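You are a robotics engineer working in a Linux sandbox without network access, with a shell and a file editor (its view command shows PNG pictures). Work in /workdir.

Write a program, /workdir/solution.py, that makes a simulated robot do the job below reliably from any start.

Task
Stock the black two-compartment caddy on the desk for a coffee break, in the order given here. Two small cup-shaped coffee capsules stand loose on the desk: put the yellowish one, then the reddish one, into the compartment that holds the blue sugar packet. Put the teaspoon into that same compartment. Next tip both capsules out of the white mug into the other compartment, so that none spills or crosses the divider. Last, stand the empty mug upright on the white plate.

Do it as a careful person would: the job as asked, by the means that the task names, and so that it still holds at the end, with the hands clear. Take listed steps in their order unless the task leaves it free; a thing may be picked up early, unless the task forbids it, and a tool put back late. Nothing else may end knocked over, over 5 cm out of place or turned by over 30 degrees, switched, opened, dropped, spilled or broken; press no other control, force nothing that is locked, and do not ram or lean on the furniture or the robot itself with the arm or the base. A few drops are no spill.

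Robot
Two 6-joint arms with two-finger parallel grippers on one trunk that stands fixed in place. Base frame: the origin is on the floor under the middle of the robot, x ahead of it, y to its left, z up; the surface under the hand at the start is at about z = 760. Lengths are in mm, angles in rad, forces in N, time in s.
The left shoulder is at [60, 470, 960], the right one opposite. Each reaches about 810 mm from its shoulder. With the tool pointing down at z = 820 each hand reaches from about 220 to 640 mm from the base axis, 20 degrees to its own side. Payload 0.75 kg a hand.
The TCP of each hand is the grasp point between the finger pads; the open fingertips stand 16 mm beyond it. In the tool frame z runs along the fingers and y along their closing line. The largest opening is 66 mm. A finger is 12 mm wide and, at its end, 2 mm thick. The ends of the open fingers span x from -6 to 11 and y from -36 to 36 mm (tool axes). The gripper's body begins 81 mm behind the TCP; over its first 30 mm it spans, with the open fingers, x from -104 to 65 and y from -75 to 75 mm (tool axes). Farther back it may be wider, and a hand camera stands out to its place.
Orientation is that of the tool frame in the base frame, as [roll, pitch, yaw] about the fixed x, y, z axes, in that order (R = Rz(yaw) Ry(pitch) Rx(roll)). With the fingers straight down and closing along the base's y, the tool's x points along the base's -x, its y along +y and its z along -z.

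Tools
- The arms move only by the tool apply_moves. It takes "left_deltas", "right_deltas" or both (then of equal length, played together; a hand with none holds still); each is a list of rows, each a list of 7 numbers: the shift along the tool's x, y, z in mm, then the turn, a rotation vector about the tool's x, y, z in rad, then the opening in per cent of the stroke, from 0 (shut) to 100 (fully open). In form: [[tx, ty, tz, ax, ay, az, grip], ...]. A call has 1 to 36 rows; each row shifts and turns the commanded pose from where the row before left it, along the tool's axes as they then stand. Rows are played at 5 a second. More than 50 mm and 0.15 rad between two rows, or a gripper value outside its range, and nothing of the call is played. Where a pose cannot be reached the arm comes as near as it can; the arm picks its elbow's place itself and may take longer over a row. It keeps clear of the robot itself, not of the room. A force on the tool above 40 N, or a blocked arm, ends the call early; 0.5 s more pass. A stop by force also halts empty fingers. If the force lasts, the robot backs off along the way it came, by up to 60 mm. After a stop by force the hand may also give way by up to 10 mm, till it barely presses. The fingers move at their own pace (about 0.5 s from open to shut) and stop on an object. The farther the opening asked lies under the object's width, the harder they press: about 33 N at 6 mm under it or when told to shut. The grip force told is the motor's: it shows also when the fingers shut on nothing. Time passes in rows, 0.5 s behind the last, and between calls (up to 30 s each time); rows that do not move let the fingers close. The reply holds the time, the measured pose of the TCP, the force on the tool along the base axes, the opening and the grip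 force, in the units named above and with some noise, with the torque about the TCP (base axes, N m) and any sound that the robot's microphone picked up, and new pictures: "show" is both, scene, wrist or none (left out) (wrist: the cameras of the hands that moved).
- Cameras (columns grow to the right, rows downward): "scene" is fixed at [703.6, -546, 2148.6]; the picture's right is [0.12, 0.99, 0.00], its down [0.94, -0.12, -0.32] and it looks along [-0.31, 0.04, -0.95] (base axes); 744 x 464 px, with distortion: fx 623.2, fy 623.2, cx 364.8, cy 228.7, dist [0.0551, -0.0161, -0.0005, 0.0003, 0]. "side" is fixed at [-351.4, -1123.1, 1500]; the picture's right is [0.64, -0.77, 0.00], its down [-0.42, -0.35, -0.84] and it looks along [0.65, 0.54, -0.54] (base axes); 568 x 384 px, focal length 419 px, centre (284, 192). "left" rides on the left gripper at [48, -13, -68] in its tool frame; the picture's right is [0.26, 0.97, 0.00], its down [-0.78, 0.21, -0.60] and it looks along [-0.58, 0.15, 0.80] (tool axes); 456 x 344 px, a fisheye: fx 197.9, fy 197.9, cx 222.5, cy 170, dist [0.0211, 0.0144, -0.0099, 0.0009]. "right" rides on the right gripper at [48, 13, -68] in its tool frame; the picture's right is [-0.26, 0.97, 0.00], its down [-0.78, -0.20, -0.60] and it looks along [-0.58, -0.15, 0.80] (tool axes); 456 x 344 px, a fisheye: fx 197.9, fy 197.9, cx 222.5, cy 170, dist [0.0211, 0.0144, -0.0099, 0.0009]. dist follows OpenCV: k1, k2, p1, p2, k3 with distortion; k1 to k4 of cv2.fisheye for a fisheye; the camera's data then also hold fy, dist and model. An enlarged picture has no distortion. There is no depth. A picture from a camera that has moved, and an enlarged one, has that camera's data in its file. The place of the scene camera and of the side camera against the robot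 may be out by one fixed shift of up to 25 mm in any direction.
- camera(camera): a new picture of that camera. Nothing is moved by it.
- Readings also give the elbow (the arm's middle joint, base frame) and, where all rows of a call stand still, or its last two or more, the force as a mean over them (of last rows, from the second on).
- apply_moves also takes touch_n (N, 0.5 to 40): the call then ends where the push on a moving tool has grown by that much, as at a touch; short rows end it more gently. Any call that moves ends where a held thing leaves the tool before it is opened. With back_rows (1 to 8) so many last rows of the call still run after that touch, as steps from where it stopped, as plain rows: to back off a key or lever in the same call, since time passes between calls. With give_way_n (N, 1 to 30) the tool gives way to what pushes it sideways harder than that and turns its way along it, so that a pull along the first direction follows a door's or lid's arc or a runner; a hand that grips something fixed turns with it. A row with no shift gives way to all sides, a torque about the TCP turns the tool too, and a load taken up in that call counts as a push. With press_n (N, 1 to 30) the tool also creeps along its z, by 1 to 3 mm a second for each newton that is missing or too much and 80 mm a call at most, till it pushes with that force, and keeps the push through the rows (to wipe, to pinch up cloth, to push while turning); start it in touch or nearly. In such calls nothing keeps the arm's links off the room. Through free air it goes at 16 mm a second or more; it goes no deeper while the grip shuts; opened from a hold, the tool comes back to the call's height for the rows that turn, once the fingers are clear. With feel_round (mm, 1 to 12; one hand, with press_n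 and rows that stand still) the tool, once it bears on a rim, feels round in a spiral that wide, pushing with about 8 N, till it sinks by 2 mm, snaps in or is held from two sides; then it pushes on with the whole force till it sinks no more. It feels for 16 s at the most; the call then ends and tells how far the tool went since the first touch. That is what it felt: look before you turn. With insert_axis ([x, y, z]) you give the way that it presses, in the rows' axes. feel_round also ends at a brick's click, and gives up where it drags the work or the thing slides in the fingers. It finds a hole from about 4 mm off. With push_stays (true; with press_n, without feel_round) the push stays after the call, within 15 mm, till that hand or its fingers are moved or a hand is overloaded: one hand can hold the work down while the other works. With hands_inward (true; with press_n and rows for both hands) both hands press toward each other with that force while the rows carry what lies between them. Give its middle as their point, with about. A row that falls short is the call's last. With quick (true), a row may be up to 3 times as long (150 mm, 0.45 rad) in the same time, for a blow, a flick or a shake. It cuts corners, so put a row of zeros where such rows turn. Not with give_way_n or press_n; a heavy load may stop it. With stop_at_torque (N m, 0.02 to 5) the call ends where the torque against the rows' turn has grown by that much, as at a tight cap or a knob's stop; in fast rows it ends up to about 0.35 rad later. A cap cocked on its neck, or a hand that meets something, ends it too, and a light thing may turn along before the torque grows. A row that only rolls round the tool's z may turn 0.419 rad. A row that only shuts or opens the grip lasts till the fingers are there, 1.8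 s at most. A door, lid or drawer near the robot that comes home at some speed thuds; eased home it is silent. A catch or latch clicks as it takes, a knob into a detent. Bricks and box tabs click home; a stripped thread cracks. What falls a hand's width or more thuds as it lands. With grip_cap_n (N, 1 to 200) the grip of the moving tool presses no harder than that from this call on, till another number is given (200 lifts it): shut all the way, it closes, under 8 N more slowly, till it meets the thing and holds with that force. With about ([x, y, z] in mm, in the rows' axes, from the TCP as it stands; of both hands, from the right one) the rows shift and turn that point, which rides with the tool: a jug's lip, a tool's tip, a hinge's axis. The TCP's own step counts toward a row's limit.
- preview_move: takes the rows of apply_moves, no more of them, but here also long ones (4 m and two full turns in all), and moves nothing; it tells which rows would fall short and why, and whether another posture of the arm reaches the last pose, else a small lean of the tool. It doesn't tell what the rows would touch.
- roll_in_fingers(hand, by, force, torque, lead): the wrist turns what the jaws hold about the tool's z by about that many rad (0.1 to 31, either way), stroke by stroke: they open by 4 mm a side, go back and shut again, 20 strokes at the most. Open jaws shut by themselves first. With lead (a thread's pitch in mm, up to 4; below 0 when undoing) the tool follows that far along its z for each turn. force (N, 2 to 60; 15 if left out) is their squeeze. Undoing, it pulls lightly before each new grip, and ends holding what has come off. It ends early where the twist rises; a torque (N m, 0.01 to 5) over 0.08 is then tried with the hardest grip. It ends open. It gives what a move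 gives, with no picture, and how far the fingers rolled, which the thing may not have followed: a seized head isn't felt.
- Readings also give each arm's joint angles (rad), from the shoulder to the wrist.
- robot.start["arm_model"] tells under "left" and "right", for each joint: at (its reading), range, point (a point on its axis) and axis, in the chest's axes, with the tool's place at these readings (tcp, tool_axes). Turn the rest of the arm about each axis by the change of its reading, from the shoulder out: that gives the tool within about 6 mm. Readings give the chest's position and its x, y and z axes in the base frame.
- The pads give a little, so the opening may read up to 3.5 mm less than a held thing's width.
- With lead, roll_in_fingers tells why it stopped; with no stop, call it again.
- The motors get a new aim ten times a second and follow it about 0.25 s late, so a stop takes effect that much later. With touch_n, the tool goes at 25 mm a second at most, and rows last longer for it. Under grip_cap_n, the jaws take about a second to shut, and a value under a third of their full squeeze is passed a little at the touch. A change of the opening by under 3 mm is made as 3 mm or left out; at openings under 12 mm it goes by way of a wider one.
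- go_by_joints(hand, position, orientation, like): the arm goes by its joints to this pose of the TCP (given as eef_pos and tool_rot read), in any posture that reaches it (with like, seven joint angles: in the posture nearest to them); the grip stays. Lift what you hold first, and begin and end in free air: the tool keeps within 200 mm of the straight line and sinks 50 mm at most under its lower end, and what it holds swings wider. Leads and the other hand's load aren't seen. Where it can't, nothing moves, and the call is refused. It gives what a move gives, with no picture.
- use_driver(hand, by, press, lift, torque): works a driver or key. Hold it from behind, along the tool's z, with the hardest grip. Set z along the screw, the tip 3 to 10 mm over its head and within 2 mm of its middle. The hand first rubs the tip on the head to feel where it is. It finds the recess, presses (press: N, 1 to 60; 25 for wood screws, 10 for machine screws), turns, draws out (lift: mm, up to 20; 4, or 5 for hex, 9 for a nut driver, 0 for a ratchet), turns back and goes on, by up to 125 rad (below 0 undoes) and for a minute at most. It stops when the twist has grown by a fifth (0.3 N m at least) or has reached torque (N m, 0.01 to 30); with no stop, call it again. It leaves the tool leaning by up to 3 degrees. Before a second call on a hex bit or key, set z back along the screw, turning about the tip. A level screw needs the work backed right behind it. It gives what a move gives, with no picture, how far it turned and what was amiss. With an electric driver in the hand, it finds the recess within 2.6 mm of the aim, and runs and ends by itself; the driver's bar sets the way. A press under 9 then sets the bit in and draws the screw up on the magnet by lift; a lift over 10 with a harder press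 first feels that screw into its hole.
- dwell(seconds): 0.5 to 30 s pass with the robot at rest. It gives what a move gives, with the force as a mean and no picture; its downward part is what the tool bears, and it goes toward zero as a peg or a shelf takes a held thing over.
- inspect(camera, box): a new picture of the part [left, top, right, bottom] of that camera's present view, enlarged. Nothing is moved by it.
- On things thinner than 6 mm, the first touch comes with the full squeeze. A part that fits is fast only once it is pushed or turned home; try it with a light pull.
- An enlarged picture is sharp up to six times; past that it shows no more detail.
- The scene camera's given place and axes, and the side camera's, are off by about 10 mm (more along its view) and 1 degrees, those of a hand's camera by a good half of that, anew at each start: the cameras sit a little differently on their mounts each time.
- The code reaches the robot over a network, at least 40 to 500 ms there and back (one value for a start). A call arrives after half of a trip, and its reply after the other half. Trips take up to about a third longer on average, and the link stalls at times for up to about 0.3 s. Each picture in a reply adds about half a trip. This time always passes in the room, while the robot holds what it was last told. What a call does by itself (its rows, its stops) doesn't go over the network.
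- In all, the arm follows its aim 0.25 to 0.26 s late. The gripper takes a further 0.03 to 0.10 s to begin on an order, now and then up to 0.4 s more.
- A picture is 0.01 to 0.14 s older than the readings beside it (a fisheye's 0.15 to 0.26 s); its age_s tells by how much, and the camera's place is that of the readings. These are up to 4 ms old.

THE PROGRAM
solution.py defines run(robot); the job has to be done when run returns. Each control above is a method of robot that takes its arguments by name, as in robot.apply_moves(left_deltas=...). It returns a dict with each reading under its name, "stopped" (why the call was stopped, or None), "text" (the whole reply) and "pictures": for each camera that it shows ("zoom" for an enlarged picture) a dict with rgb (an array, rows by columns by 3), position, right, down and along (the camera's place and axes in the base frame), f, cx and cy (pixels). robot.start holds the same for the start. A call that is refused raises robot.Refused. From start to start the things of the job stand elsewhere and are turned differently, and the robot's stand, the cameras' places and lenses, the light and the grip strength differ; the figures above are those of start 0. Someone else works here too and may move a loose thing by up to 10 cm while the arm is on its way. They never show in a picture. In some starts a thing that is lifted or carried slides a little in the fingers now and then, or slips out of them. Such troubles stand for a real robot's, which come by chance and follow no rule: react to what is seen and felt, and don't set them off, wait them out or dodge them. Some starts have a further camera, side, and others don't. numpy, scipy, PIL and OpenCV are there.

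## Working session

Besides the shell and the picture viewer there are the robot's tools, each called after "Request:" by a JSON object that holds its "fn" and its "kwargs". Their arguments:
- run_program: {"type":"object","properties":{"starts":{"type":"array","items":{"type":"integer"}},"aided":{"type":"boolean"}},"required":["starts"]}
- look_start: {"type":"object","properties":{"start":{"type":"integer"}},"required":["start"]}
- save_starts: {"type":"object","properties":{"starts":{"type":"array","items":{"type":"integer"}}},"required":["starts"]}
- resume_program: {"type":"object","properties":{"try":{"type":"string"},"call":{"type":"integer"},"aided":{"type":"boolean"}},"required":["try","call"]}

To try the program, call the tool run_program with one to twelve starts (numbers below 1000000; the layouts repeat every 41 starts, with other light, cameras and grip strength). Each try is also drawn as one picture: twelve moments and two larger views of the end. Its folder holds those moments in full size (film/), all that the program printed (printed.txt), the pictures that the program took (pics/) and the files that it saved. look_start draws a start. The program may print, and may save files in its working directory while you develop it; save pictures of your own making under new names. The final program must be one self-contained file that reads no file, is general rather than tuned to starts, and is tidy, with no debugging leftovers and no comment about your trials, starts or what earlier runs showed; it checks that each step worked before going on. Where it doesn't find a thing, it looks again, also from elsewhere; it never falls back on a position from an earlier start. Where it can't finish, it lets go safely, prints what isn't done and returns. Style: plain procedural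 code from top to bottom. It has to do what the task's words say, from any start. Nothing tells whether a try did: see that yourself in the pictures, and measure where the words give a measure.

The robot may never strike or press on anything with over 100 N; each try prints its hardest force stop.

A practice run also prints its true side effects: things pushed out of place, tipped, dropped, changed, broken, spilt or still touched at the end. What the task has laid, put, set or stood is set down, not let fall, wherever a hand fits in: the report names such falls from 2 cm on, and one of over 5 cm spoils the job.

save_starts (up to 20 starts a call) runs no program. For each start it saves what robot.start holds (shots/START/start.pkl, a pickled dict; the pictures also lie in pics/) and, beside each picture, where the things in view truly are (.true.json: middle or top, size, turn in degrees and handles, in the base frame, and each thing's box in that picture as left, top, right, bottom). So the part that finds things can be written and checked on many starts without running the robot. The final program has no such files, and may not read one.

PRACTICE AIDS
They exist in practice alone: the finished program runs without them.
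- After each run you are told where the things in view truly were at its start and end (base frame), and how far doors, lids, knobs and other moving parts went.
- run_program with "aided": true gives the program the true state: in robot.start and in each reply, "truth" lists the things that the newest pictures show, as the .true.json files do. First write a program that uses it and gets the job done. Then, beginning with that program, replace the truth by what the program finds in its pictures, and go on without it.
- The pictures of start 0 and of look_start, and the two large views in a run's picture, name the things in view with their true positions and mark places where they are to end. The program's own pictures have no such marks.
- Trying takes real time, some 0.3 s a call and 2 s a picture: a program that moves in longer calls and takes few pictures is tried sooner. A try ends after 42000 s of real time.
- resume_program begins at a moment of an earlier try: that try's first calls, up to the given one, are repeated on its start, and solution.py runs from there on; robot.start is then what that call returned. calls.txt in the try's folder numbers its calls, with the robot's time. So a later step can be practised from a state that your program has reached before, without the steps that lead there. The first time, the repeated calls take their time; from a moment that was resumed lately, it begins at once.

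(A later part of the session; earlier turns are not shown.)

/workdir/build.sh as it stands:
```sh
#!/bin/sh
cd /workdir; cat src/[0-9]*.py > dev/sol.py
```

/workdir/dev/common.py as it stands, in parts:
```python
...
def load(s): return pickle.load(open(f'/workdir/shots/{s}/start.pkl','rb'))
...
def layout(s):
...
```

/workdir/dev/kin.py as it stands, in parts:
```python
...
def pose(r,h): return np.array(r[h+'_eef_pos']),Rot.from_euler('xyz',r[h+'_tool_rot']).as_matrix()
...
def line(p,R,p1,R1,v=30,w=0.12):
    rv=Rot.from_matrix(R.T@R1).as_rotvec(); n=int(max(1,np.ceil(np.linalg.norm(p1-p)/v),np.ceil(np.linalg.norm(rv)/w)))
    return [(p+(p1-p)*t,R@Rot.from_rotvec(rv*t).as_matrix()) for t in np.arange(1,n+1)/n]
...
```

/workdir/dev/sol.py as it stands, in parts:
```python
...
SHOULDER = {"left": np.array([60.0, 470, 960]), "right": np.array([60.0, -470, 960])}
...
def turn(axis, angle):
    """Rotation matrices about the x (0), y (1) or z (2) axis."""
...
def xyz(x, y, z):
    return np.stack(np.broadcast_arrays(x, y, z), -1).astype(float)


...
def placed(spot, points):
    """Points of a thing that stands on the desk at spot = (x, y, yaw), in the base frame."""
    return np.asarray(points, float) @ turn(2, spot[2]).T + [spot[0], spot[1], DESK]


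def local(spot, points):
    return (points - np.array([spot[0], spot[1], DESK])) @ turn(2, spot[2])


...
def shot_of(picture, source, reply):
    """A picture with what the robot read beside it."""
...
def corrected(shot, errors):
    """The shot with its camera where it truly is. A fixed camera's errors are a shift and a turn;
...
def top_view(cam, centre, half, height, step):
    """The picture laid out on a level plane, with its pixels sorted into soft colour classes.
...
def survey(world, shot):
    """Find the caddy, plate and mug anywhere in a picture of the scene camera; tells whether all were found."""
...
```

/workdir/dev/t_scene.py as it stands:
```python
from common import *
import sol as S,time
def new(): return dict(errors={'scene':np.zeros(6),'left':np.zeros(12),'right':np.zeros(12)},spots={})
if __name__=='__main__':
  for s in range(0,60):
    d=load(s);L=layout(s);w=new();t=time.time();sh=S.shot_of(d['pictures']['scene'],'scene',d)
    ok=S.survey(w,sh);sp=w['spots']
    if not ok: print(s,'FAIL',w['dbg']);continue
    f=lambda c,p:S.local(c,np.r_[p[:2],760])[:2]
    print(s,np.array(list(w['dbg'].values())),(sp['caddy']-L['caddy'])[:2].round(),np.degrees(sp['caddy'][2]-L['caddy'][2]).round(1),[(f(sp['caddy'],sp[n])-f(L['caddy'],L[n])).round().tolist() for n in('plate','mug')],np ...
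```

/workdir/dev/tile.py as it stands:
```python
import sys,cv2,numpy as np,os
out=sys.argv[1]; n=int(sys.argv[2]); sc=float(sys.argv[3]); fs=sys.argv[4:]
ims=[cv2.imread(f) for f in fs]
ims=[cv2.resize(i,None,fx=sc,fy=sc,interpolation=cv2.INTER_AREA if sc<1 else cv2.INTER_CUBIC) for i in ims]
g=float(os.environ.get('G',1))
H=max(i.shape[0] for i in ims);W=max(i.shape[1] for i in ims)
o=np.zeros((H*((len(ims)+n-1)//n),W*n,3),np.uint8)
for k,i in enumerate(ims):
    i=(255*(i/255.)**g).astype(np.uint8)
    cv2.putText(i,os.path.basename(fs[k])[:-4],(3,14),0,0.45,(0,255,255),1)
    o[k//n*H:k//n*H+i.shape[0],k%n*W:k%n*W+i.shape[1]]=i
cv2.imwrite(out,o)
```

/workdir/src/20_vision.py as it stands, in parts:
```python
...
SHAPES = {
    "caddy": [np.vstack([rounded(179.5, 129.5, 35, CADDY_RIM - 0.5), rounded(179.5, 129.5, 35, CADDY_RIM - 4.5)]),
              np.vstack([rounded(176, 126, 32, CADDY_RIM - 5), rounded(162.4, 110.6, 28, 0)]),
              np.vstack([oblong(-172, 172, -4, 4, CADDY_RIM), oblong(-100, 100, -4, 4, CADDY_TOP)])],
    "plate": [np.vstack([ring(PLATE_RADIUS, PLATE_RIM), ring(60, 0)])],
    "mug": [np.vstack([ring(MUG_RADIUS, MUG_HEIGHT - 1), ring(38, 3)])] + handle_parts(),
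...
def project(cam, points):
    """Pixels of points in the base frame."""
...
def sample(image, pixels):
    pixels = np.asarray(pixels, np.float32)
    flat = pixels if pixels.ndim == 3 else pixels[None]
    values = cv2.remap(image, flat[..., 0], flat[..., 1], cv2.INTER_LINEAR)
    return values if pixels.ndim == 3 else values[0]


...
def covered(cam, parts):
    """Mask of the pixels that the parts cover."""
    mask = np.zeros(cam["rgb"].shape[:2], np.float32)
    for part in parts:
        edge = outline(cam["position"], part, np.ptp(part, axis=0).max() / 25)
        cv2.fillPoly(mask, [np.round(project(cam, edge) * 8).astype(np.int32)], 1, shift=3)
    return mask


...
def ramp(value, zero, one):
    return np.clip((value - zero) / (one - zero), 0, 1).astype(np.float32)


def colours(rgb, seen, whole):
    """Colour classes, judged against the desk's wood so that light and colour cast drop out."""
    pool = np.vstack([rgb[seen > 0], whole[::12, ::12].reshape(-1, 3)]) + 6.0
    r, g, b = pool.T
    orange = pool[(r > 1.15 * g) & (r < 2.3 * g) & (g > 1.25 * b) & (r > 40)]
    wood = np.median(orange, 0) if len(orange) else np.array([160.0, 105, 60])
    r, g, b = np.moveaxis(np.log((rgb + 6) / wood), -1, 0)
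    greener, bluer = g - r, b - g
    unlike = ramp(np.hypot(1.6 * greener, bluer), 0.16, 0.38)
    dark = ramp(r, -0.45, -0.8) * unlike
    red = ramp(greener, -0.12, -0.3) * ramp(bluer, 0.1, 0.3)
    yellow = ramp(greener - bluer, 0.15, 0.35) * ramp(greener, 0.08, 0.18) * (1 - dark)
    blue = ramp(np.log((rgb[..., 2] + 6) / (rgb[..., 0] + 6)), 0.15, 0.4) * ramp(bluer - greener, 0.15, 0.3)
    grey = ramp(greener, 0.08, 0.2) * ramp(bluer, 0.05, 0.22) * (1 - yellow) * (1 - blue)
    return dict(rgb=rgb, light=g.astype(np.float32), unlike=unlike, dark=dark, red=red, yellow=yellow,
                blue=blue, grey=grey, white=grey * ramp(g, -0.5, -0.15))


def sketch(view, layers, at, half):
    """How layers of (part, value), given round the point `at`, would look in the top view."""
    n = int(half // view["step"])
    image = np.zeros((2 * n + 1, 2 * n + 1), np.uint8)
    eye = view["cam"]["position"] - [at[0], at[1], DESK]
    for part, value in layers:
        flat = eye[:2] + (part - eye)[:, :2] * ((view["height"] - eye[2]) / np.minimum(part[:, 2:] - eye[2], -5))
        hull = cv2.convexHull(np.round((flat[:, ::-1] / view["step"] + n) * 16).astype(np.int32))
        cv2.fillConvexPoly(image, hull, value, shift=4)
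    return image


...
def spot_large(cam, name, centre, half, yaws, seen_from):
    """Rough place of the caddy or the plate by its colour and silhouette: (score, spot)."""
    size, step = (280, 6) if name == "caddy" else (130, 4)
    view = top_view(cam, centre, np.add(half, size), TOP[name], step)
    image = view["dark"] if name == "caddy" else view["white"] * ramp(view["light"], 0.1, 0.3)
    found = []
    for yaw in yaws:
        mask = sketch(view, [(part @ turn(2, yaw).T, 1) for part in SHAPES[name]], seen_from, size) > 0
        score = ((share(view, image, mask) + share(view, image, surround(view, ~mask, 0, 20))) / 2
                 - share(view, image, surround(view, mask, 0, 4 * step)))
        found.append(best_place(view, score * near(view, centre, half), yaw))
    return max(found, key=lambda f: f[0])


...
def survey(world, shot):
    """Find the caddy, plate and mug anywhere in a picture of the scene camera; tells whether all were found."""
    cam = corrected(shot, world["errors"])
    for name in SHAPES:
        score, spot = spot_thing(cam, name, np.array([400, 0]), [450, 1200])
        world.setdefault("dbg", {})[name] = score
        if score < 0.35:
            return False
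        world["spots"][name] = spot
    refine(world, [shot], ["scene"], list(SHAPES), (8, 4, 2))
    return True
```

Request:
{"fn": "run_program", "kwargs": {"starts": [2,7], "aided": true}}

```text
start 2: the program ran to its end; ended at 150 s after 125 calls; force stops 0; side effects: none; picture: runs/010_start2/film.png
truly, at the start (base frame, mm): coffee capsule middle [297.0, -270.0, 773.0], turned -148.0 degrees; caddy top [430.0, -468.0, 764.0], turned 177.0 degrees; coffee capsule middle [450.0, -176.0, 773.0], turned -143.0 degrees; teaspoon middle [391.0, -193.0, 767.0], turned 86.0 degrees; coffee mug middle [255.0, -736.0, 807.0], turned 177.0 degrees; caddy top [423.0, -584.0, 764.0], turned 177.0 degrees; coffee capsule middle [290.0, -738.0, 780.0], turned 177.0 degrees; coffee capsule middle [256.0, -736.0, 780.0], turned 177.0 degrees; used plate middle [407.0, -845.0, 770.0], turned 177.0 degrees; sharpener crank middle [377.0, 485.0, 801.0], turned to 0.0 degrees (shut 0.0, open 360.0); shavings drawer middle [366.0, 540.0, 780.0], slid to 0.0 (shut 0.0, open 60.0); blunt pencil middle [382.0, 408.0, 763.0], turned 177.0 degrees; blunt pencil middle [381.0, 383.0, 763.0], turned 176.0 degrees; stitch selector middle [576.0, -288.0, 965.0], turned to 0.0 degrees (shut 0.0, open 70.0)
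truly, at the end (base frame, mm): coffee capsule middle [297.0, -270.0, 773.0], turned -148.0 degrees; caddy top [430.0, -468.0, 764.0], turned 177.0 degrees; coffee capsule middle [450.0, -176.0, 773.0], turned -143.0 degrees; teaspoon middle [391.0, -193.0, 767.0], turned 86.0 degrees; coffee mug middle [255.0, -736.0, 807.0], turned 177.0 degrees; coffee capsule middle [290.0, -738.0, 780.0], turned 177.0 degrees; coffee capsule middle [256.0, -736.0, 780.0], turned 177.0 degrees; used plate middle [407.0, -845.0, 770.0], turned 177.0 degrees; handwheel middle [646.0, -361.0, 975.0], turned to -0.0 degrees (shut 0.0, open 360.0); food packet middle [539.0, -474.0, 832.0], turned 177.0 degrees; thread spool middle [797.0, -638.0, 1227.0], turned -104.0 degrees; thread spool middle [833.0, -620.0, 1227.0], turned -174.0 degrees; thread spool middle [836.0, -577.0, 1227.0], turned -159.0 degrees; thread spool middle [833.0, -670.0, 1227.0], turned -142.0 degrees; thread spool middle [850.0, -536.0, 1227.0], turned -157.0 degrees; carry caddy middle [426.0, -526.0, 865.0], turned 177.0 degrees
truly, parts that move: sharpener crank turns from 0 (shut) to 360 (open) degrees: 0 at the start, 0 to 0 on the way, 0 at the end; shavings drawer slides from 0 (shut) to 60 (open) mm: 0 at the start, 0 to 0 on the way, 0 at the end; stitch selector turns from 0 (shut) to 70 (open) degrees: 0 at the start, 0 to 0 on the way, 0 at the end; handwheel turns from 0 (shut) to 360 (open) degrees: -0 at the start, -0 to -0 on the way, -0 at the end; sewing speed dial turns from 0 (shut) to 70 (open) degrees: 0 at the start, 0 to 0 on the way, 0 at the end; winder spindle turns from 0 (shut) to 360 (open) degrees: 0 at the start, 0 to 0 on the way, 0 at the end

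start 7: the program ran to its end; ended at 116 s after 125 calls; force stops 0; side effects: none; picture: runs/010_start7/film.png
truly, at the start (base frame, mm): coffee capsule middle [325.0, -301.0, 773.0], turned -176.0 degrees; caddy top [447.0, -500.0, 764.0], turned 174.0 degrees; coffee capsule middle [424.0, -333.0, 773.0], turned 110.0 degrees; teaspoon middle [418.0, -190.0, 767.0], turned -136.0 degrees; coffee mug middle [262.0, -761.0, 807.0], turned 174.0 degrees; caddy top [435.0, -616.0, 764.0], turned 174.0 degrees; coffee capsule middle [297.0, -765.0, 780.0], turned 174.0 degrees; coffee capsule middle [263.0, -761.0, 780.0], turned 174.0 degrees; used plate middle [409.0, -877.0, 770.0], turned 174.0 degrees; sharpener crank middle [433.0, 454.0, 801.0], turned to 0.0 degrees (shut 0.0, open 360.0); shavings drawer middle [424.0, 509.0, 780.0], slid to 0.0 (shut 0.0, open 60.0); stitch selector middle [601.0, -326.0, 965.0], turned to 0.0 degrees (shut 0.0, open 70.0); blunt pencil middle [435.0, 377.0, 763.0], turned 175.0 degrees; blunt pencil middle [433.0, 352.0, 763.0], turned 174.0 degrees; winder spindle middle [675.0, -330.0, 1033.0], turned to 0.0 degrees (shut 0.0, open 360.0)
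truly, at the end (base frame, mm): coffee capsule middle [325.0, -301.0, 773.0], turned -176.0 degrees; caddy top [447.0, -500.0, 764.0], turned 174.0 degrees; coffee capsule middle [424.0, -333.0, 773.0], turned 110.0 degrees; teaspoon middle [418.0, -190.0, 767.0], turned -136.0 degrees; coffee mug middle [262.0, -761.0, 807.0], turned 174.0 degrees; caddy top [435.0, -616.0, 764.0], turned 174.0 degrees; coffee capsule middle [297.0, -765.0, 780.0], turned 174.0 degrees; coffee capsule middle [263.0, -761.0, 780.0], turned 174.0 degrees; used plate middle [409.0, -877.0, 770.0], turned 174.0 degrees; handwheel middle [668.0, -402.0, 975.0], turned to -0.0 degrees (shut 0.0, open 360.0); food packet middle [557.0, -511.0, 832.0], turned 174.0 degrees; winder spindle middle [675.0, -330.0, 1033.0], turned to 0.0 degrees (shut 0.0, open 360.0); stitch selector middle [601.0, -326.0, 965.0], turned to 0.0 degrees (shut 0.0, open 70.0); carry caddy middle [441.0, -558.0, 865.0], turned 174.0 degrees; thread spool middle [808.0, -685.0, 1227.0], turned -106.0 degrees; thread spool middle [849.0, -626.0, 1227.0], turned -161.0 degrees
truly, parts that move: sharpener crank turns from 0 (shut) to 360 (open) degrees: 0 at the start, 0 to 0 on the way, 0 at the end; shavings drawer slides from 0 (shut) to 60 (open) mm: 0 at the start, 0 to 0 on the way, 0 at the end; stitch selector turns from 0 (shut) to 70 (open) degrees: 0 at the start, 0 to 0 on the way, 0 at the end; winder spindle turns from 0 (shut) to 360 (open) degrees: 0 at the start, 0 to 0 on the way, 0 at the end; sewing speed dial turns from 0 (shut) to 70 (open) degrees: 0 at the start, 0 to 0 on the way, 0 at the end; handwheel turns from 0 (shut) to 360 (open) degrees: -0 at the start, -0 to -0 on the way, -0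 at the end; sewing machine switch turns from 0 (shut) to 20 (open) degrees: -0 at the start, -0 to -0 on the way, -0 at the end
```

```bash
cd /workdir && cut -c1-420 runs/010_start2/log.txt | grep -v '^left_\|^chest' | head -60; cat > dev/fr.py <<'E'
from common import *
import sol as S
im=np.full((900,1400,3),255,np.uint8)
for a,s in enumerate((2,7)):
    log=pickle.load(open(f'/workdir/runs/010_start{s}/log.pkl','rb'))
    C=np.array([l[0] for l in log]);M=np.array([l[1] for l in log]);E=(C-M)*1000
    for half in (0,1):
        sl=slice(61*half,61*half+61);e=E[sl];dm=np.diff(M[sl],axis=0)*1000;e=e[1:]
        for j in range(6):
            up=e[dm[:,j]>2.5,j];dn=e[dm[:,j]<-2.5,j]
            print(s,half,j,'up %.1f+-%.1f dn %.1f+-%.1f'%(up.mean(),up.std(),dn.mean(),dn.std()),'range',e[:,j].min().round(1),e[:,j].max().round(1),'creep',np.abs(dm[1::6,j]).mean().round(1))
    print(np.c_[np.diff(C,axis=0)*1000,np.diff(M,axis=0)*1000,E[1:]][:14].round().astype(int))
E
cd dev; python3 fr.py
```

```text
{'stopped': None, 'text': 'every row is in reach', 'every row is in reach': '', 'truth': [{'name': 'coffee capsule', 'centre': [297.0, -270.0, 773.0], 'size': [34.0, 32.0, 27.0], 'yaw': -148.0, 'tilt': 0, 'foot_top_z': [760.0, 787.0]}, {'name': 'caddy', 'top': [430.0, -468.0, 764.0], 'size': [316.0, 99.0], 'yaw': 177.0}, {'name': 'coffee capsule', 'centre': [450.0, -176.0, 773.0], 'size': [34.0, 32.0, 27.0], 'yaw': -
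time: 2.1
right_eef_pos: [378.7, -418.9, 1040.9]
right_tool_rot: [3.138, 0.0, -3.142]
right_wrist_force: [0.7, 0.2, 5.8]
right_torque: [-0.09, 0.39, 0.0]
right_finger_gap: 65.9
right_gripper_force: 0.1
right_joint angles: [0.157, -0.119, 0.0, 1.77, 0.003, 1.491, 0.155]
right_elbow: [82.9, -466.0, 1265.1]
time: 77.1
right_eef_pos: [637.2, -598.7, 1031.5]
right_tool_rot: [3.133, 0.41, 3.14]
right_wrist_force: [-23.1, 6.0, -6.0]
right_torque: [0.01, 0.36, -0.01]
right_finger_gap: 65.9
right_gripper_force: 0.0
right_joint angles: [-0.255, 0.593, 0.0, 0.846, 0.112, 1.307, -0.264]
right_elbow: [270.0, -525.0, 1176.2]
time: 148.4
right_eef_pos: [639.9, -597.8, 1018.3]
right_tool_rot: [3.14, 0.375, 3.119]
right_wrist_force: [-5.9, 1.8, -4.5]
right_torque: [0.15, 0.37, 0.02]
right_finger_gap: 65.9
right_gripper_force: 0.1
right_joint angles: [-0.244, 0.63, 0.0, 0.817, 0.086, 1.33, -0.229]
right_elbow: [278.0, -524.9, 1167.0]
right joints allow a turn about the tool's z of: [3.142, -2.793]
{'stopped': None, 'text': 'right hand would fall short: row 1 (row 1: joint 2 at its end (1 is at the shoulder); short by 82.0 mm and 0.0 rad; no clear posture reaches the last pose from here; it does with the tool turned by [0.0, -0.524, 0.0] rad about the base axes)', 'right hand would fall short': 'row 1 (row 1: joint 2 at its end (1 is at the shoulder); short by 82.0 mm and 0.0 rad; no clear posture reaches the l
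taken dict_keys(['stopped', 'text', 'taken', 'truth', 'pictures'])
2 0 0 up 4.0+-2.1 dn 0.3+-2.4 range -4.3 8.2 creep 0.3
2 0 1 up -2.5+-4.7 dn nan+-nan range -34.0 2.8 creep 0.0
2 0 2 up 1.1+-2.4 dn -12.4+-2.3 range -16.4 5.9 creep 0.7
2 0 3 up 3.1+-2.0 dn -3.6+-2.5 range -8.2 6.6 creep 0.8
2 0 4 up 4.3+-1.9 dn -6.0+-3.0 range -10.9 7.8 creep 1.3
2 0 5 up 5.6+-3.1 dn -0.1+-2.9 range -7.8 12.1 creep 0.4
2 1 0 up 2.0+-1.9 dn -1.5+-1.6 range -3.7 5.0 creep 0.2
2 1 1 up -8.5+-1.2 dn -46.5+-0.8 range -47.7 -5.9 creep 0.5
2 1 2 up -1.4+-6.0 dn -10.7+-6.5 range -23.4 9.0 creep 1.0
2 1 3 up 3.7+-3.2 dn -1.8+-2.9 range -6.9 10.3 creep 0.7
2 1 4 up -0.0+-5.5 dn -5.7+-4.9 range -18.4 11.1 creep 1.0
2 1 5 up 4.5+-2.9 dn -4.3+-4.1 range -10.7 9.8 creep 1.1
[[ 11 -14 -28 -58  38  50   7   4 -16 -55  31  42   2 -13 -13  -6   4   8]
 [  0   0   0   0   0   0   0   0   0  -2   0   0   2 -13 -13  -4   4   8]
 [  8   6  -4 -15  -7   0   7   0  -7 -16   0   4   3  -8 -11  -3  -4   4]
 [-14  -1  -7  -9  -7  -4  -9   0  -3  -9  -7   0  -2  -9 -15  -3  -4   0]
 [  2   6  -1  16  -8   4   0   0   0   9 -11   0   0  -3 -16   4   0   4]
 [  5   1  -4 -11  -5   3   4   0  -4  -5  -1   3   2  -2 -16  -2  -5   4]
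 [  2  -4  23 103  -7 -76   2   0   5  96  -7 -64   2  -6   1   6  -5  -8]
 [  0   0   0   0   0   0   1   0   2   2  -2   0   1  -6  -1   4  -3  -8]
 [ -4  -1   5  18 -15  18  -3   0   2  19  -9   5   0  -7   2   2  -9   5]
 [  8   5   2  -4  17  24   5   0   2  -2   4  21   3  -2   1   1   4   8]
 [ 11   8   2 -14   0   8   9   5   1 -12   2  10   5   1   3  -2   2   6]
 [ -8   2   3   8 -14  -8  -2   2   4   3  -4  -3  -1   1   1   4  -8   1]
 [-30 -26 -14 -25 -15   2 -30   0  -5 -21 -14   0  -1 -24  -7   0  -9   3]
 [  0   0   0   0   0   0   0   0   0   0  -3   0  -1 -24  -7   0  -6   3]]
7 0 0 up 4.5+-2.0 dn -1.9+-2.3 range -7.4 6.9 creep 0.6
7 0 1 up 1.8+-2.4 dn -32.9+-0.6 range -33.5 4.8 creep 0.2
7 0 2 up -1.7+-3.4 dn -16.1+-2.6 range -21.5 3.2 creep 0.7
7 0 3 up 3.2+-2.5 dn -3.5+-2.4 range -7.4 7.5 creep 1.3
7 0 4 up 5.4+-3.3 dn -4.1+-2.9 range -10.3 11.4 creep 0.5
7 0 5 up 5.2+-3.7 dn -0.6+-3.1 range -6.1 10.8 creep 0.8
7 1 0 up 2.9+-2.1 dn -2.2+-1.6 range -5.4 6.4 creep 0.4
7 1 1 up -9.3+-3.0 dn nan+-nan range -52.6 -3.6 creep 0.0
7 1 2 up -4.3+-5.6 dn -8.2+-6.3 range -24.3 8.2 creep 1.2
7 1 3 up 4.3+-3.1 dn -1.8+-3.5 range -9.3 9.0 creep 1.1
7 1 4 up -0.8+-5.1 dn -5.1+-5.2 range -12.7 8.3 creep 1.4
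7 1 5 up 3.7+-2.2 dn -2.5+-3.2 range -10.5 9.1 creep 0.9
[[ 11 -14 -28 -58  38  50   2  -9  -9 -52  26  37   5 -32 -15  -4   6  11]
 [  0   0   0   0   0   0   0   0  -2   0   2   0   5 -32 -13  -4   4  11]
 [  8   6  -4 -15  -7   0   7   0  -5 -12  -4   5   6 -27 -13  -7   0   6]
 [-14  -1  -7  -9  -7  -4  -9   0  -4  -9  -3   2   1 -28 -16  -7  -4   0]
 [  2   6  -1  16  -8   4   0   0  -3   5  -4   0   3 -22 -14   4  -7   4]
 [  5   1  -4 -11  -5   3   7   0   0  -3 -12   7   2 -21 -18  -4  -1   0]
 [  2  -4  23 103  -7 -76   2   0   9  94  -5 -74   2 -25  -5   6  -3  -2]
 [  0   0   0   0   0   0   0   0   0   2   0   0   2 -25  -5   4  -3  -2]
 [ -4  -1   5  18 -15  18   0   0   0  19 -12   9  -2 -26   0   2  -6   7]
 [  8   5   2  -4  17  24   1   0  10   0   0  21   5 -21  -9  -1  11  10]
 [ 11   8   2 -14   0   8  14   0   2 -16   3  18   2 -13  -8   0   8   0]
 [ -8   2   3   8 -14  -8  -3   0   0   5  -7  -4  -3 -11  -6   4   1  -4]
 [-30 -26 -14 -25 -15   2 -28  -3  -7 -22  -5  -3  -5 -33 -12   1  -9   1]
 [  0   0   0   0   0   0  -2   0   0   0   0  -2  -3 -33 -12   1  -9   3]]/workdir/dev/fr.py:11: RuntimeWarning: Mean of empty slice.
  print(s,half,j,'up %.1f+-%.1f dn %.1f+-%.1f'%(up.mean(),up.std(),dn.mean(),dn.std()),'range',e[:,j].min().round(1),e[:,j].max().round(1),'creep',np.abs(dm[1::6,j]).mean().round(1))
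numpy/_core/_methods.py:144: RuntimeWarning: invalid value encountered in scalar divide
  ret = ret.dtype.type(ret / rcount)
numpy/_core/_methods.py:222: RuntimeWarning: Degrees of freedom <= 0 for slice
  ret = _var(a, axis=axis, dtype=dtype, out=out, ddof=ddof,
numpy/_core/_methods.py:180: RuntimeWarning: invalid value encountered in divide
  arrmean = um.true_divide(arrmean, div, out=arrmean,
numpy/_core/_methods.py:214: RuntimeWarning: invalid value encountered in scalar divide
  ret = ret.dtype.type(ret / rcount)
```

```bash
cd /workdir
cd dev && cat > lay2.py <<'E'
from common import *
import sol as S
for s in range(41):
    L=layout(s);c=L['caddy'];sp=L['spoon'];d=np.array([np.cos(sp[2]),np.sin(sp[2])]);g=sp[:2]-20*d
    out=[]
    for h in ('right','left'):
        sh=S.SHOULDER[h][:2];v=g-sh;r=np.linalg.norm(v)
        if r>760: continue
        out.append((h[0],int(r),int(np.degrees(np.arccos(abs(v@d)/r))),[int(np.linalg.norm(p-sh)) for p in L['caps']],int(np.linalg.norm(S.placed(c,[-60,85,0])[:2]-sh))))
    sh=S.SHOULDER['right'][:2]
    if min(max(o[1],*o[3],o[4]) for o in out)>580: print(s,out,'mug',int(np.linalg.norm(L['mug'][:2]-sh)),'plate',int(np.linalg.norm(L['plate'][:2]-sh)))
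E
python3 lay2.py; cd ..; G=0.7 python3 dev/tile.py pics/t.png 1 1.5 keep/006/003_zoom.png
```

```text
1 [('r', 642, 28, [545, 585], 488)] mug 317 plate 471
4 [('r', 602, 32, [601, 682], 512)] mug 373 plate 504
9 [('r', 743, 36, [630, 774], 506), ('l', 320, 24, [428, 426], 594)] mug 239 plate 352
11 [('r', 663, 16, [599, 590], 507)] mug 391 plate 563
12 [('r', 631, 79, [441, 527], 449)] mug 381 plate 495
14 [('r', 695, 89, [448, 570], 484)] mug 354 plate 472
16 [('r', 577, 76, [507, 662], 471)] mug 416 plate 587
17 [('r', 677, 48, [497, 590], 477)] mug 381 plate 567
18 [('r', 644, 22, [480, 667], 462)] mug 307 plate 466
19 [('r', 460, 44, [558, 592], 442)] mug 353 plate 521
20 [('r', 605, 7, [481, 421], 374), ('l', 627, 73, [877, 856], 923)] mug 375 plate 553
25 [('r', 605, 67, [429, 493], 425)] mug 321 plate 481
30 [('l', 394, 20, [503, 504], 595)] mug 267 plate 382
31 [('r', 582, 79, [432, 531], 461)] mug 475 plate 649
32 [('r', 607, 73, [418, 607], 477)] mug 415 plate 600
35 [('r', 621, 76, [524, 586], 493)] mug 349 plate 508
37 [('r', 633, 8, [490, 636], 480)] mug 404 plate 572
39 [('r', 585, 0, [519, 454], 445)] mug 350 plate 540
40 [('r', 688, 85, [588, 633], 507), ('l', 358, 39, [421, 495], 606)] mug 245 plate 389
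```

View /workdir/pics/t.png

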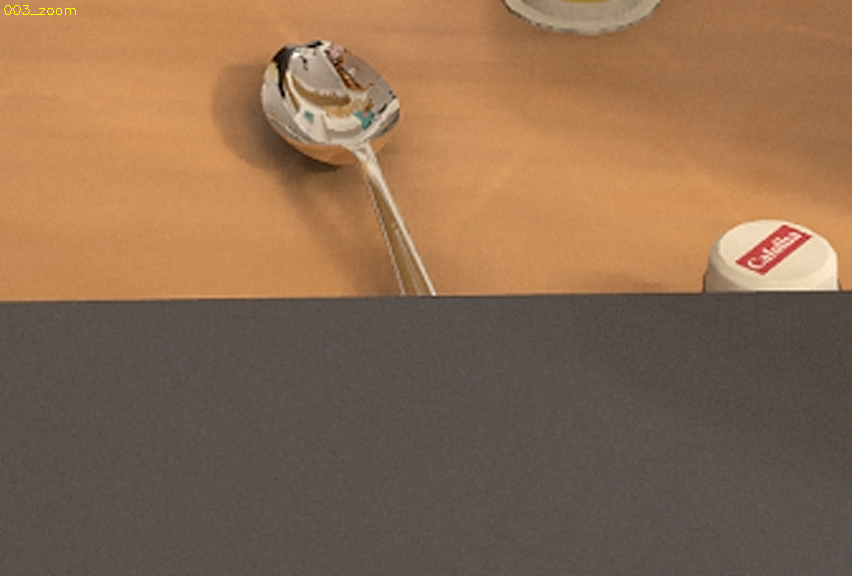

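```bash
cd /workdir/dev && cat > mk_worlds.py <<'E'
from common import *
import sol as S
from t_scene import new
W={}
for s in range(60):
    d=load(s);w=new();sh=S.shot_of(d['pictures']['scene'],'scene',d);S.survey(w,sh);W[s]=w
pickle.dump(W,open('/tmp/worlds.pkl','wb'))
E
python3 mk_worlds.py; cat > v1.py <<'E'
from common import *
import sol as S
W=pickle.load(open('/tmp/worlds.pkl','rb'));rows=[]
for s in map(int,sys.argv[1:]):
    d=load(s);w=W[s];cam=S.corrected(S.shot_of(d['pictures']['scene'],'scene',d),w['errors'])
    v=S.top_view(cam,S.placed(w['spots']['caddy'],[-60,320,0]),200,10,1.5)
    g=lambda a:(a*255).astype(np.uint8)
    rows.append(np.hstack([v['rgb'][...,::-1].astype(np.uint8),g(np.dstack([v['unlike']]*3)),g(np.dstack([v['white'],np.maximum(v['white']*.5,v['yellow']),np.maximum(v['red'],v['yellow'])]))]))
cv2.imwrite('../pics/t.png',np.vstack([np.hstack(rows[i:i+2]) for i in range(0,len(rows),2)]))
E
python3 v1.py 0 1 3 4 14 20 28 33
```

```text
(no output)
```

View /workdir/pics/t.png

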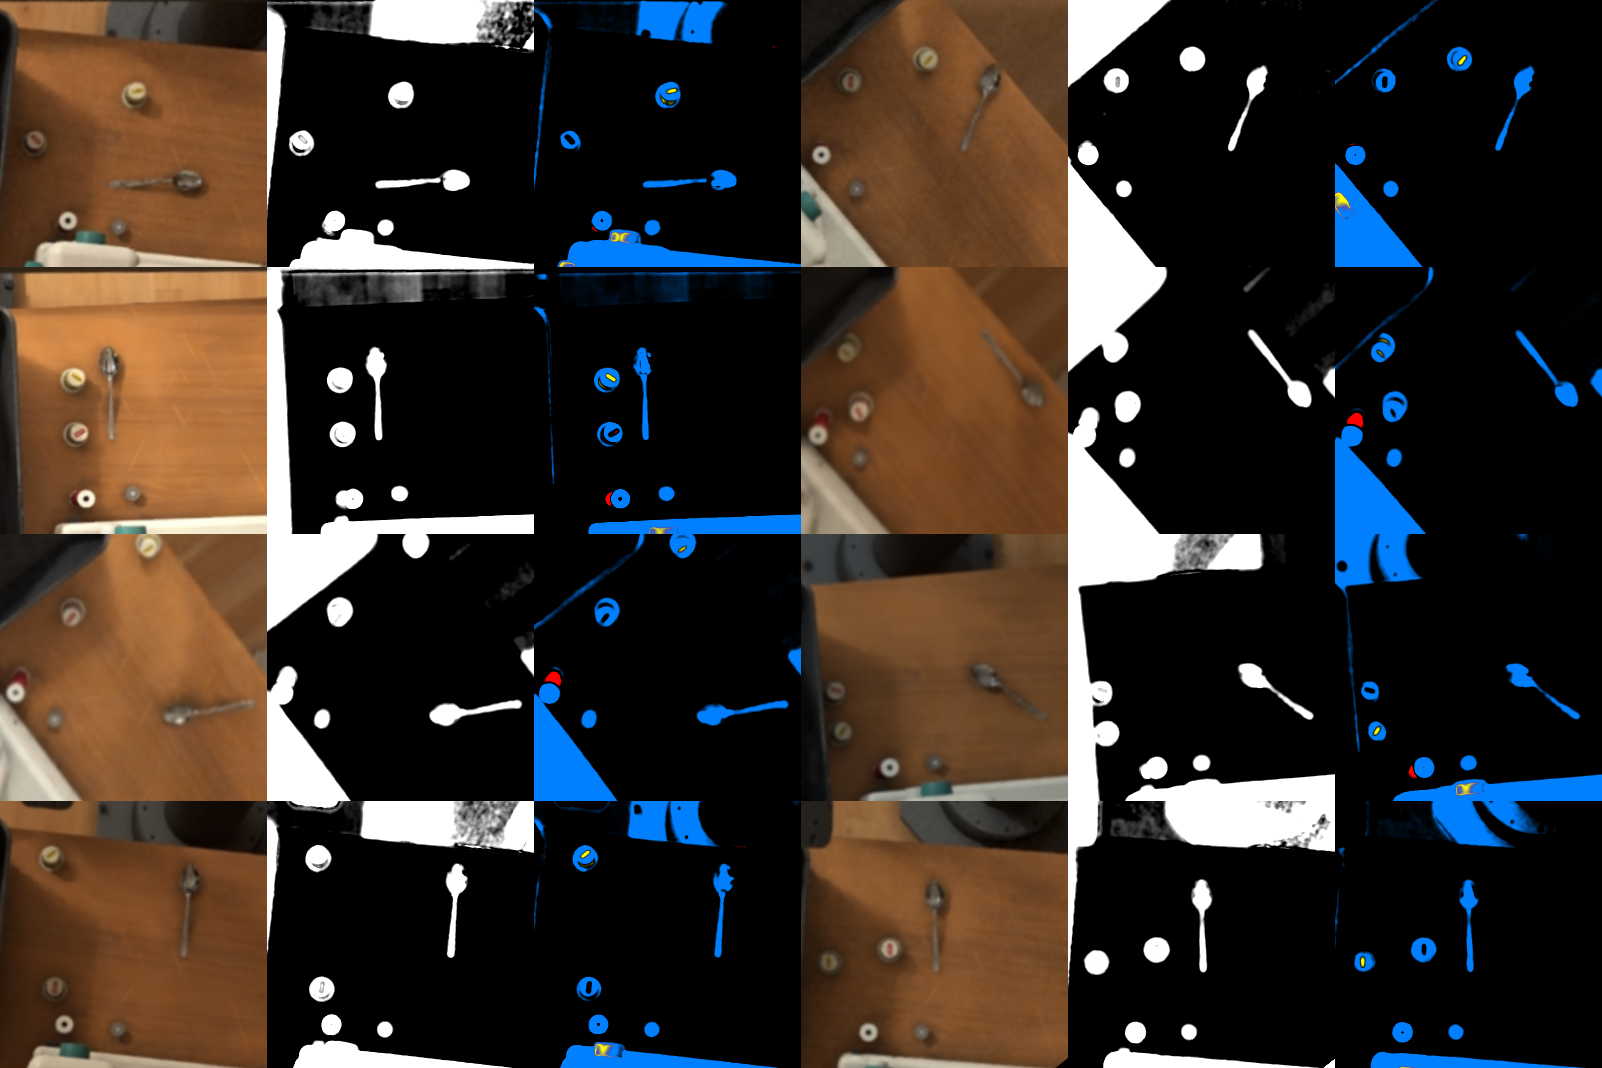

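```bash
cd /workdir/dev && df -h /workdir | tail -1 && cat > v2.py <<'E'
from common import *
import sol as S
W=pickle.load(open('/tmp/worlds.pkl','rb'));rows=[];acc=[];st=[]
for s in range(60):
    d=load(s);w=W[s];L=layout(s);cam=S.corrected(S.shot_of(d['pictures']['scene'],'scene',d),w['errors'])
    c=w['spots']['caddy'];m=lambda p:S.placed(c,S.local(L['caddy'],np.r_[p[:2],760]))
    v=S.top_view(cam,S.placed(c,[-60,0,0]),520,10,2)
    pool=v['rgb'][(v['unlike']<.1)&(v['seen']>0)]+6;wood=np.median(pool,0)
    def col(p,r):
        k=np.linalg.norm(v['points'][...,:2]-p[:2],axis=-1)<r
        l=np.log((v['rgb'][k]+6)/wood).mean(0);return [l[1]-l[0],l[2]-l[1],l[1]]
    a=sorted([col(m(p),11) for p in L['caps']],key=lambda x:x[1]-x[0])
    st.append(np.r_[col(w['spots']['plate'],50),a[0],a[1],np.log(wood[1]/wood[0]),np.log(wood[2]/wood[1]),wood[0]])
st=np.array(st);print(st.mean(0),st.std(0),st.min(0),st.max(0),sep='\n')
for k in (0,3,6):
    t=st[:,k+1]-1.2*st[:,k];print(t.mean(),t.std(),t.min(),t.max())
E
python3 v2.py; cd ..; G=0.8 python3 dev/tile.py pics/t.png 2 1 keep/004/00[56]_zoom.png; cat keep/004/005_zoom.json
```

```text
/dev/vda        252G  1.9G   80G   3% /
[  0.39   0.48   0.73   0.3    0.2    0.44   0.19   0.35   0.19  -0.43  -0.56 139.77]
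[ 0.01  0.02  0.04  0.02  0.03  0.2   0.02  0.03  0.21  0.03  0.04 16.91]
[  0.38   0.44   0.66   0.25   0.14  -0.09   0.15   0.3   -0.21  -0.53  -0.66 114.25]
[  0.41   0.51   0.81   0.33   0.26   0.67   0.24   0.41   0.52  -0.35  -0.44 192.84]
0.0069979504 0.012167016 -0.024753124 0.033610463
-0.16445997 0.019630138 -0.21747911 -0.12180841
0.121468626 0.020161973 0.07837011 0.16884525
{"position": [4.2, -213.6, 1954.9], "right": [0.4155, -0.9096, 0.0], "down": [-0.8739, -0.3992, -0.2774], "along": [0.2524, 0.1153, -0.9607], "f": 3599.9, "cx": 1021.3, "cy": 471.2, "age_s": 0.111}
```

```bash
cd /workdir && python3 - <<'E'
import re
s=open('src/20_vision.py').read()
a=s.index('    red = ramp(greener, -0.12');b=s.index('def sketch')
s=s[:a]+'''    tint = (bluer - 1.22 * greener).astype(np.float32)      # zero for wood and for white; red is above, yellow below
    blue = ramp(np.log((rgb[..., 2] + 6) / (rgb[..., 0] + 6)), 0.15, 0.4) * ramp(bluer - greener, 0.15, 0.3)
    grey = ramp(greener, 0.08, 0.2) * ramp(bluer, 0.05, 0.22) * ramp(tint, -0.45, -0.25) * (1 - blue)
    return dict(rgb=rgb, light=g.astype(np.float32), unlike=unlike, dark=dark, tint=tint, blue=blue,
                white=grey * ramp(g, -0.5, -0.15))


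'''+s[b:]
s=s.replace('''        world.setdefault("dbg", {})[name] = score\n''','')
s=s.replace('''def sketch(view, layers, at, half):
    """How layers of (part, value), given round the point `at`, would look in the top view."""''','''def sketch(view, parts, at, half):
    """Mask of how parts that stand round the point `at` would look in the top view."""''')
s=s.replace("    for part, value in layers:\n","    for part in parts:\n").replace("cv2.fillConvexPoly(image, hull, value, shift=4)\n    return image","cv2.fillConvexPoly(image, hull, 1, shift=4)\n    return image > 0")
s=s.replace("mask = sketch(view, [(part @ turn(2, yaw).T, 1) for part in SHAPES[name]], seen_from, size) > 0","mask = sketch(view, [part @ turn(2, yaw).T for part in SHAPES[name]], seen_from, size)")
open('src/20_vision.py','w').write(s)
E
./build.sh; cd dev; cat > v3.py <<'E'
from common import *
import sol as S
def pic(f):
    p=json.load(open(f+'.json'));p['rgb']=cv2.imread(f+'.png')[...,::-1].copy();return p
W=pickle.load(open('/tmp/worlds.pkl','rb'));w=W[9];L=layout(9)
cam=S.corrected(S.shot_of(pic('../keep/004/005_zoom'),'scene',None),w['errors'])
c=w['spots']['caddy'];m=lambda p:S.placed(c,S.local(L['caddy'],np.r_[p[:2],760]))
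sp=np.r_[m(L['spoon'])[:2],L['spoon'][2]+c[2]-L['caddy'][2]]
x,y=np.meshgrid(np.arange(-80,80,.125),np.arange(-25,25,.125))
im=S.sample(cam['rgb'],S.project(cam,S.placed(sp,S.xyz(x,y,9))))[...,::-1].copy()
acc=[]
for s in range(60):
    d=load(s);w=W[s];L=layout(s);cam=S.corrected(S.shot_of(d['pictures']['scene'],'scene',d),w['errors']);c=w['spots']['caddy']
for k in range(0,1280,80): cv2.line(im,(k,0),(k,20),(0,255,0))
for k in range(40,400,80): cv2.line(im,(0,k),(1280,k),(0,255,0))
cv2.imwrite('../pics/t.png',(255*(im/255.)**.7).astype(np.uint8))
E
python3 v3.py
```

```text
(no output)
```

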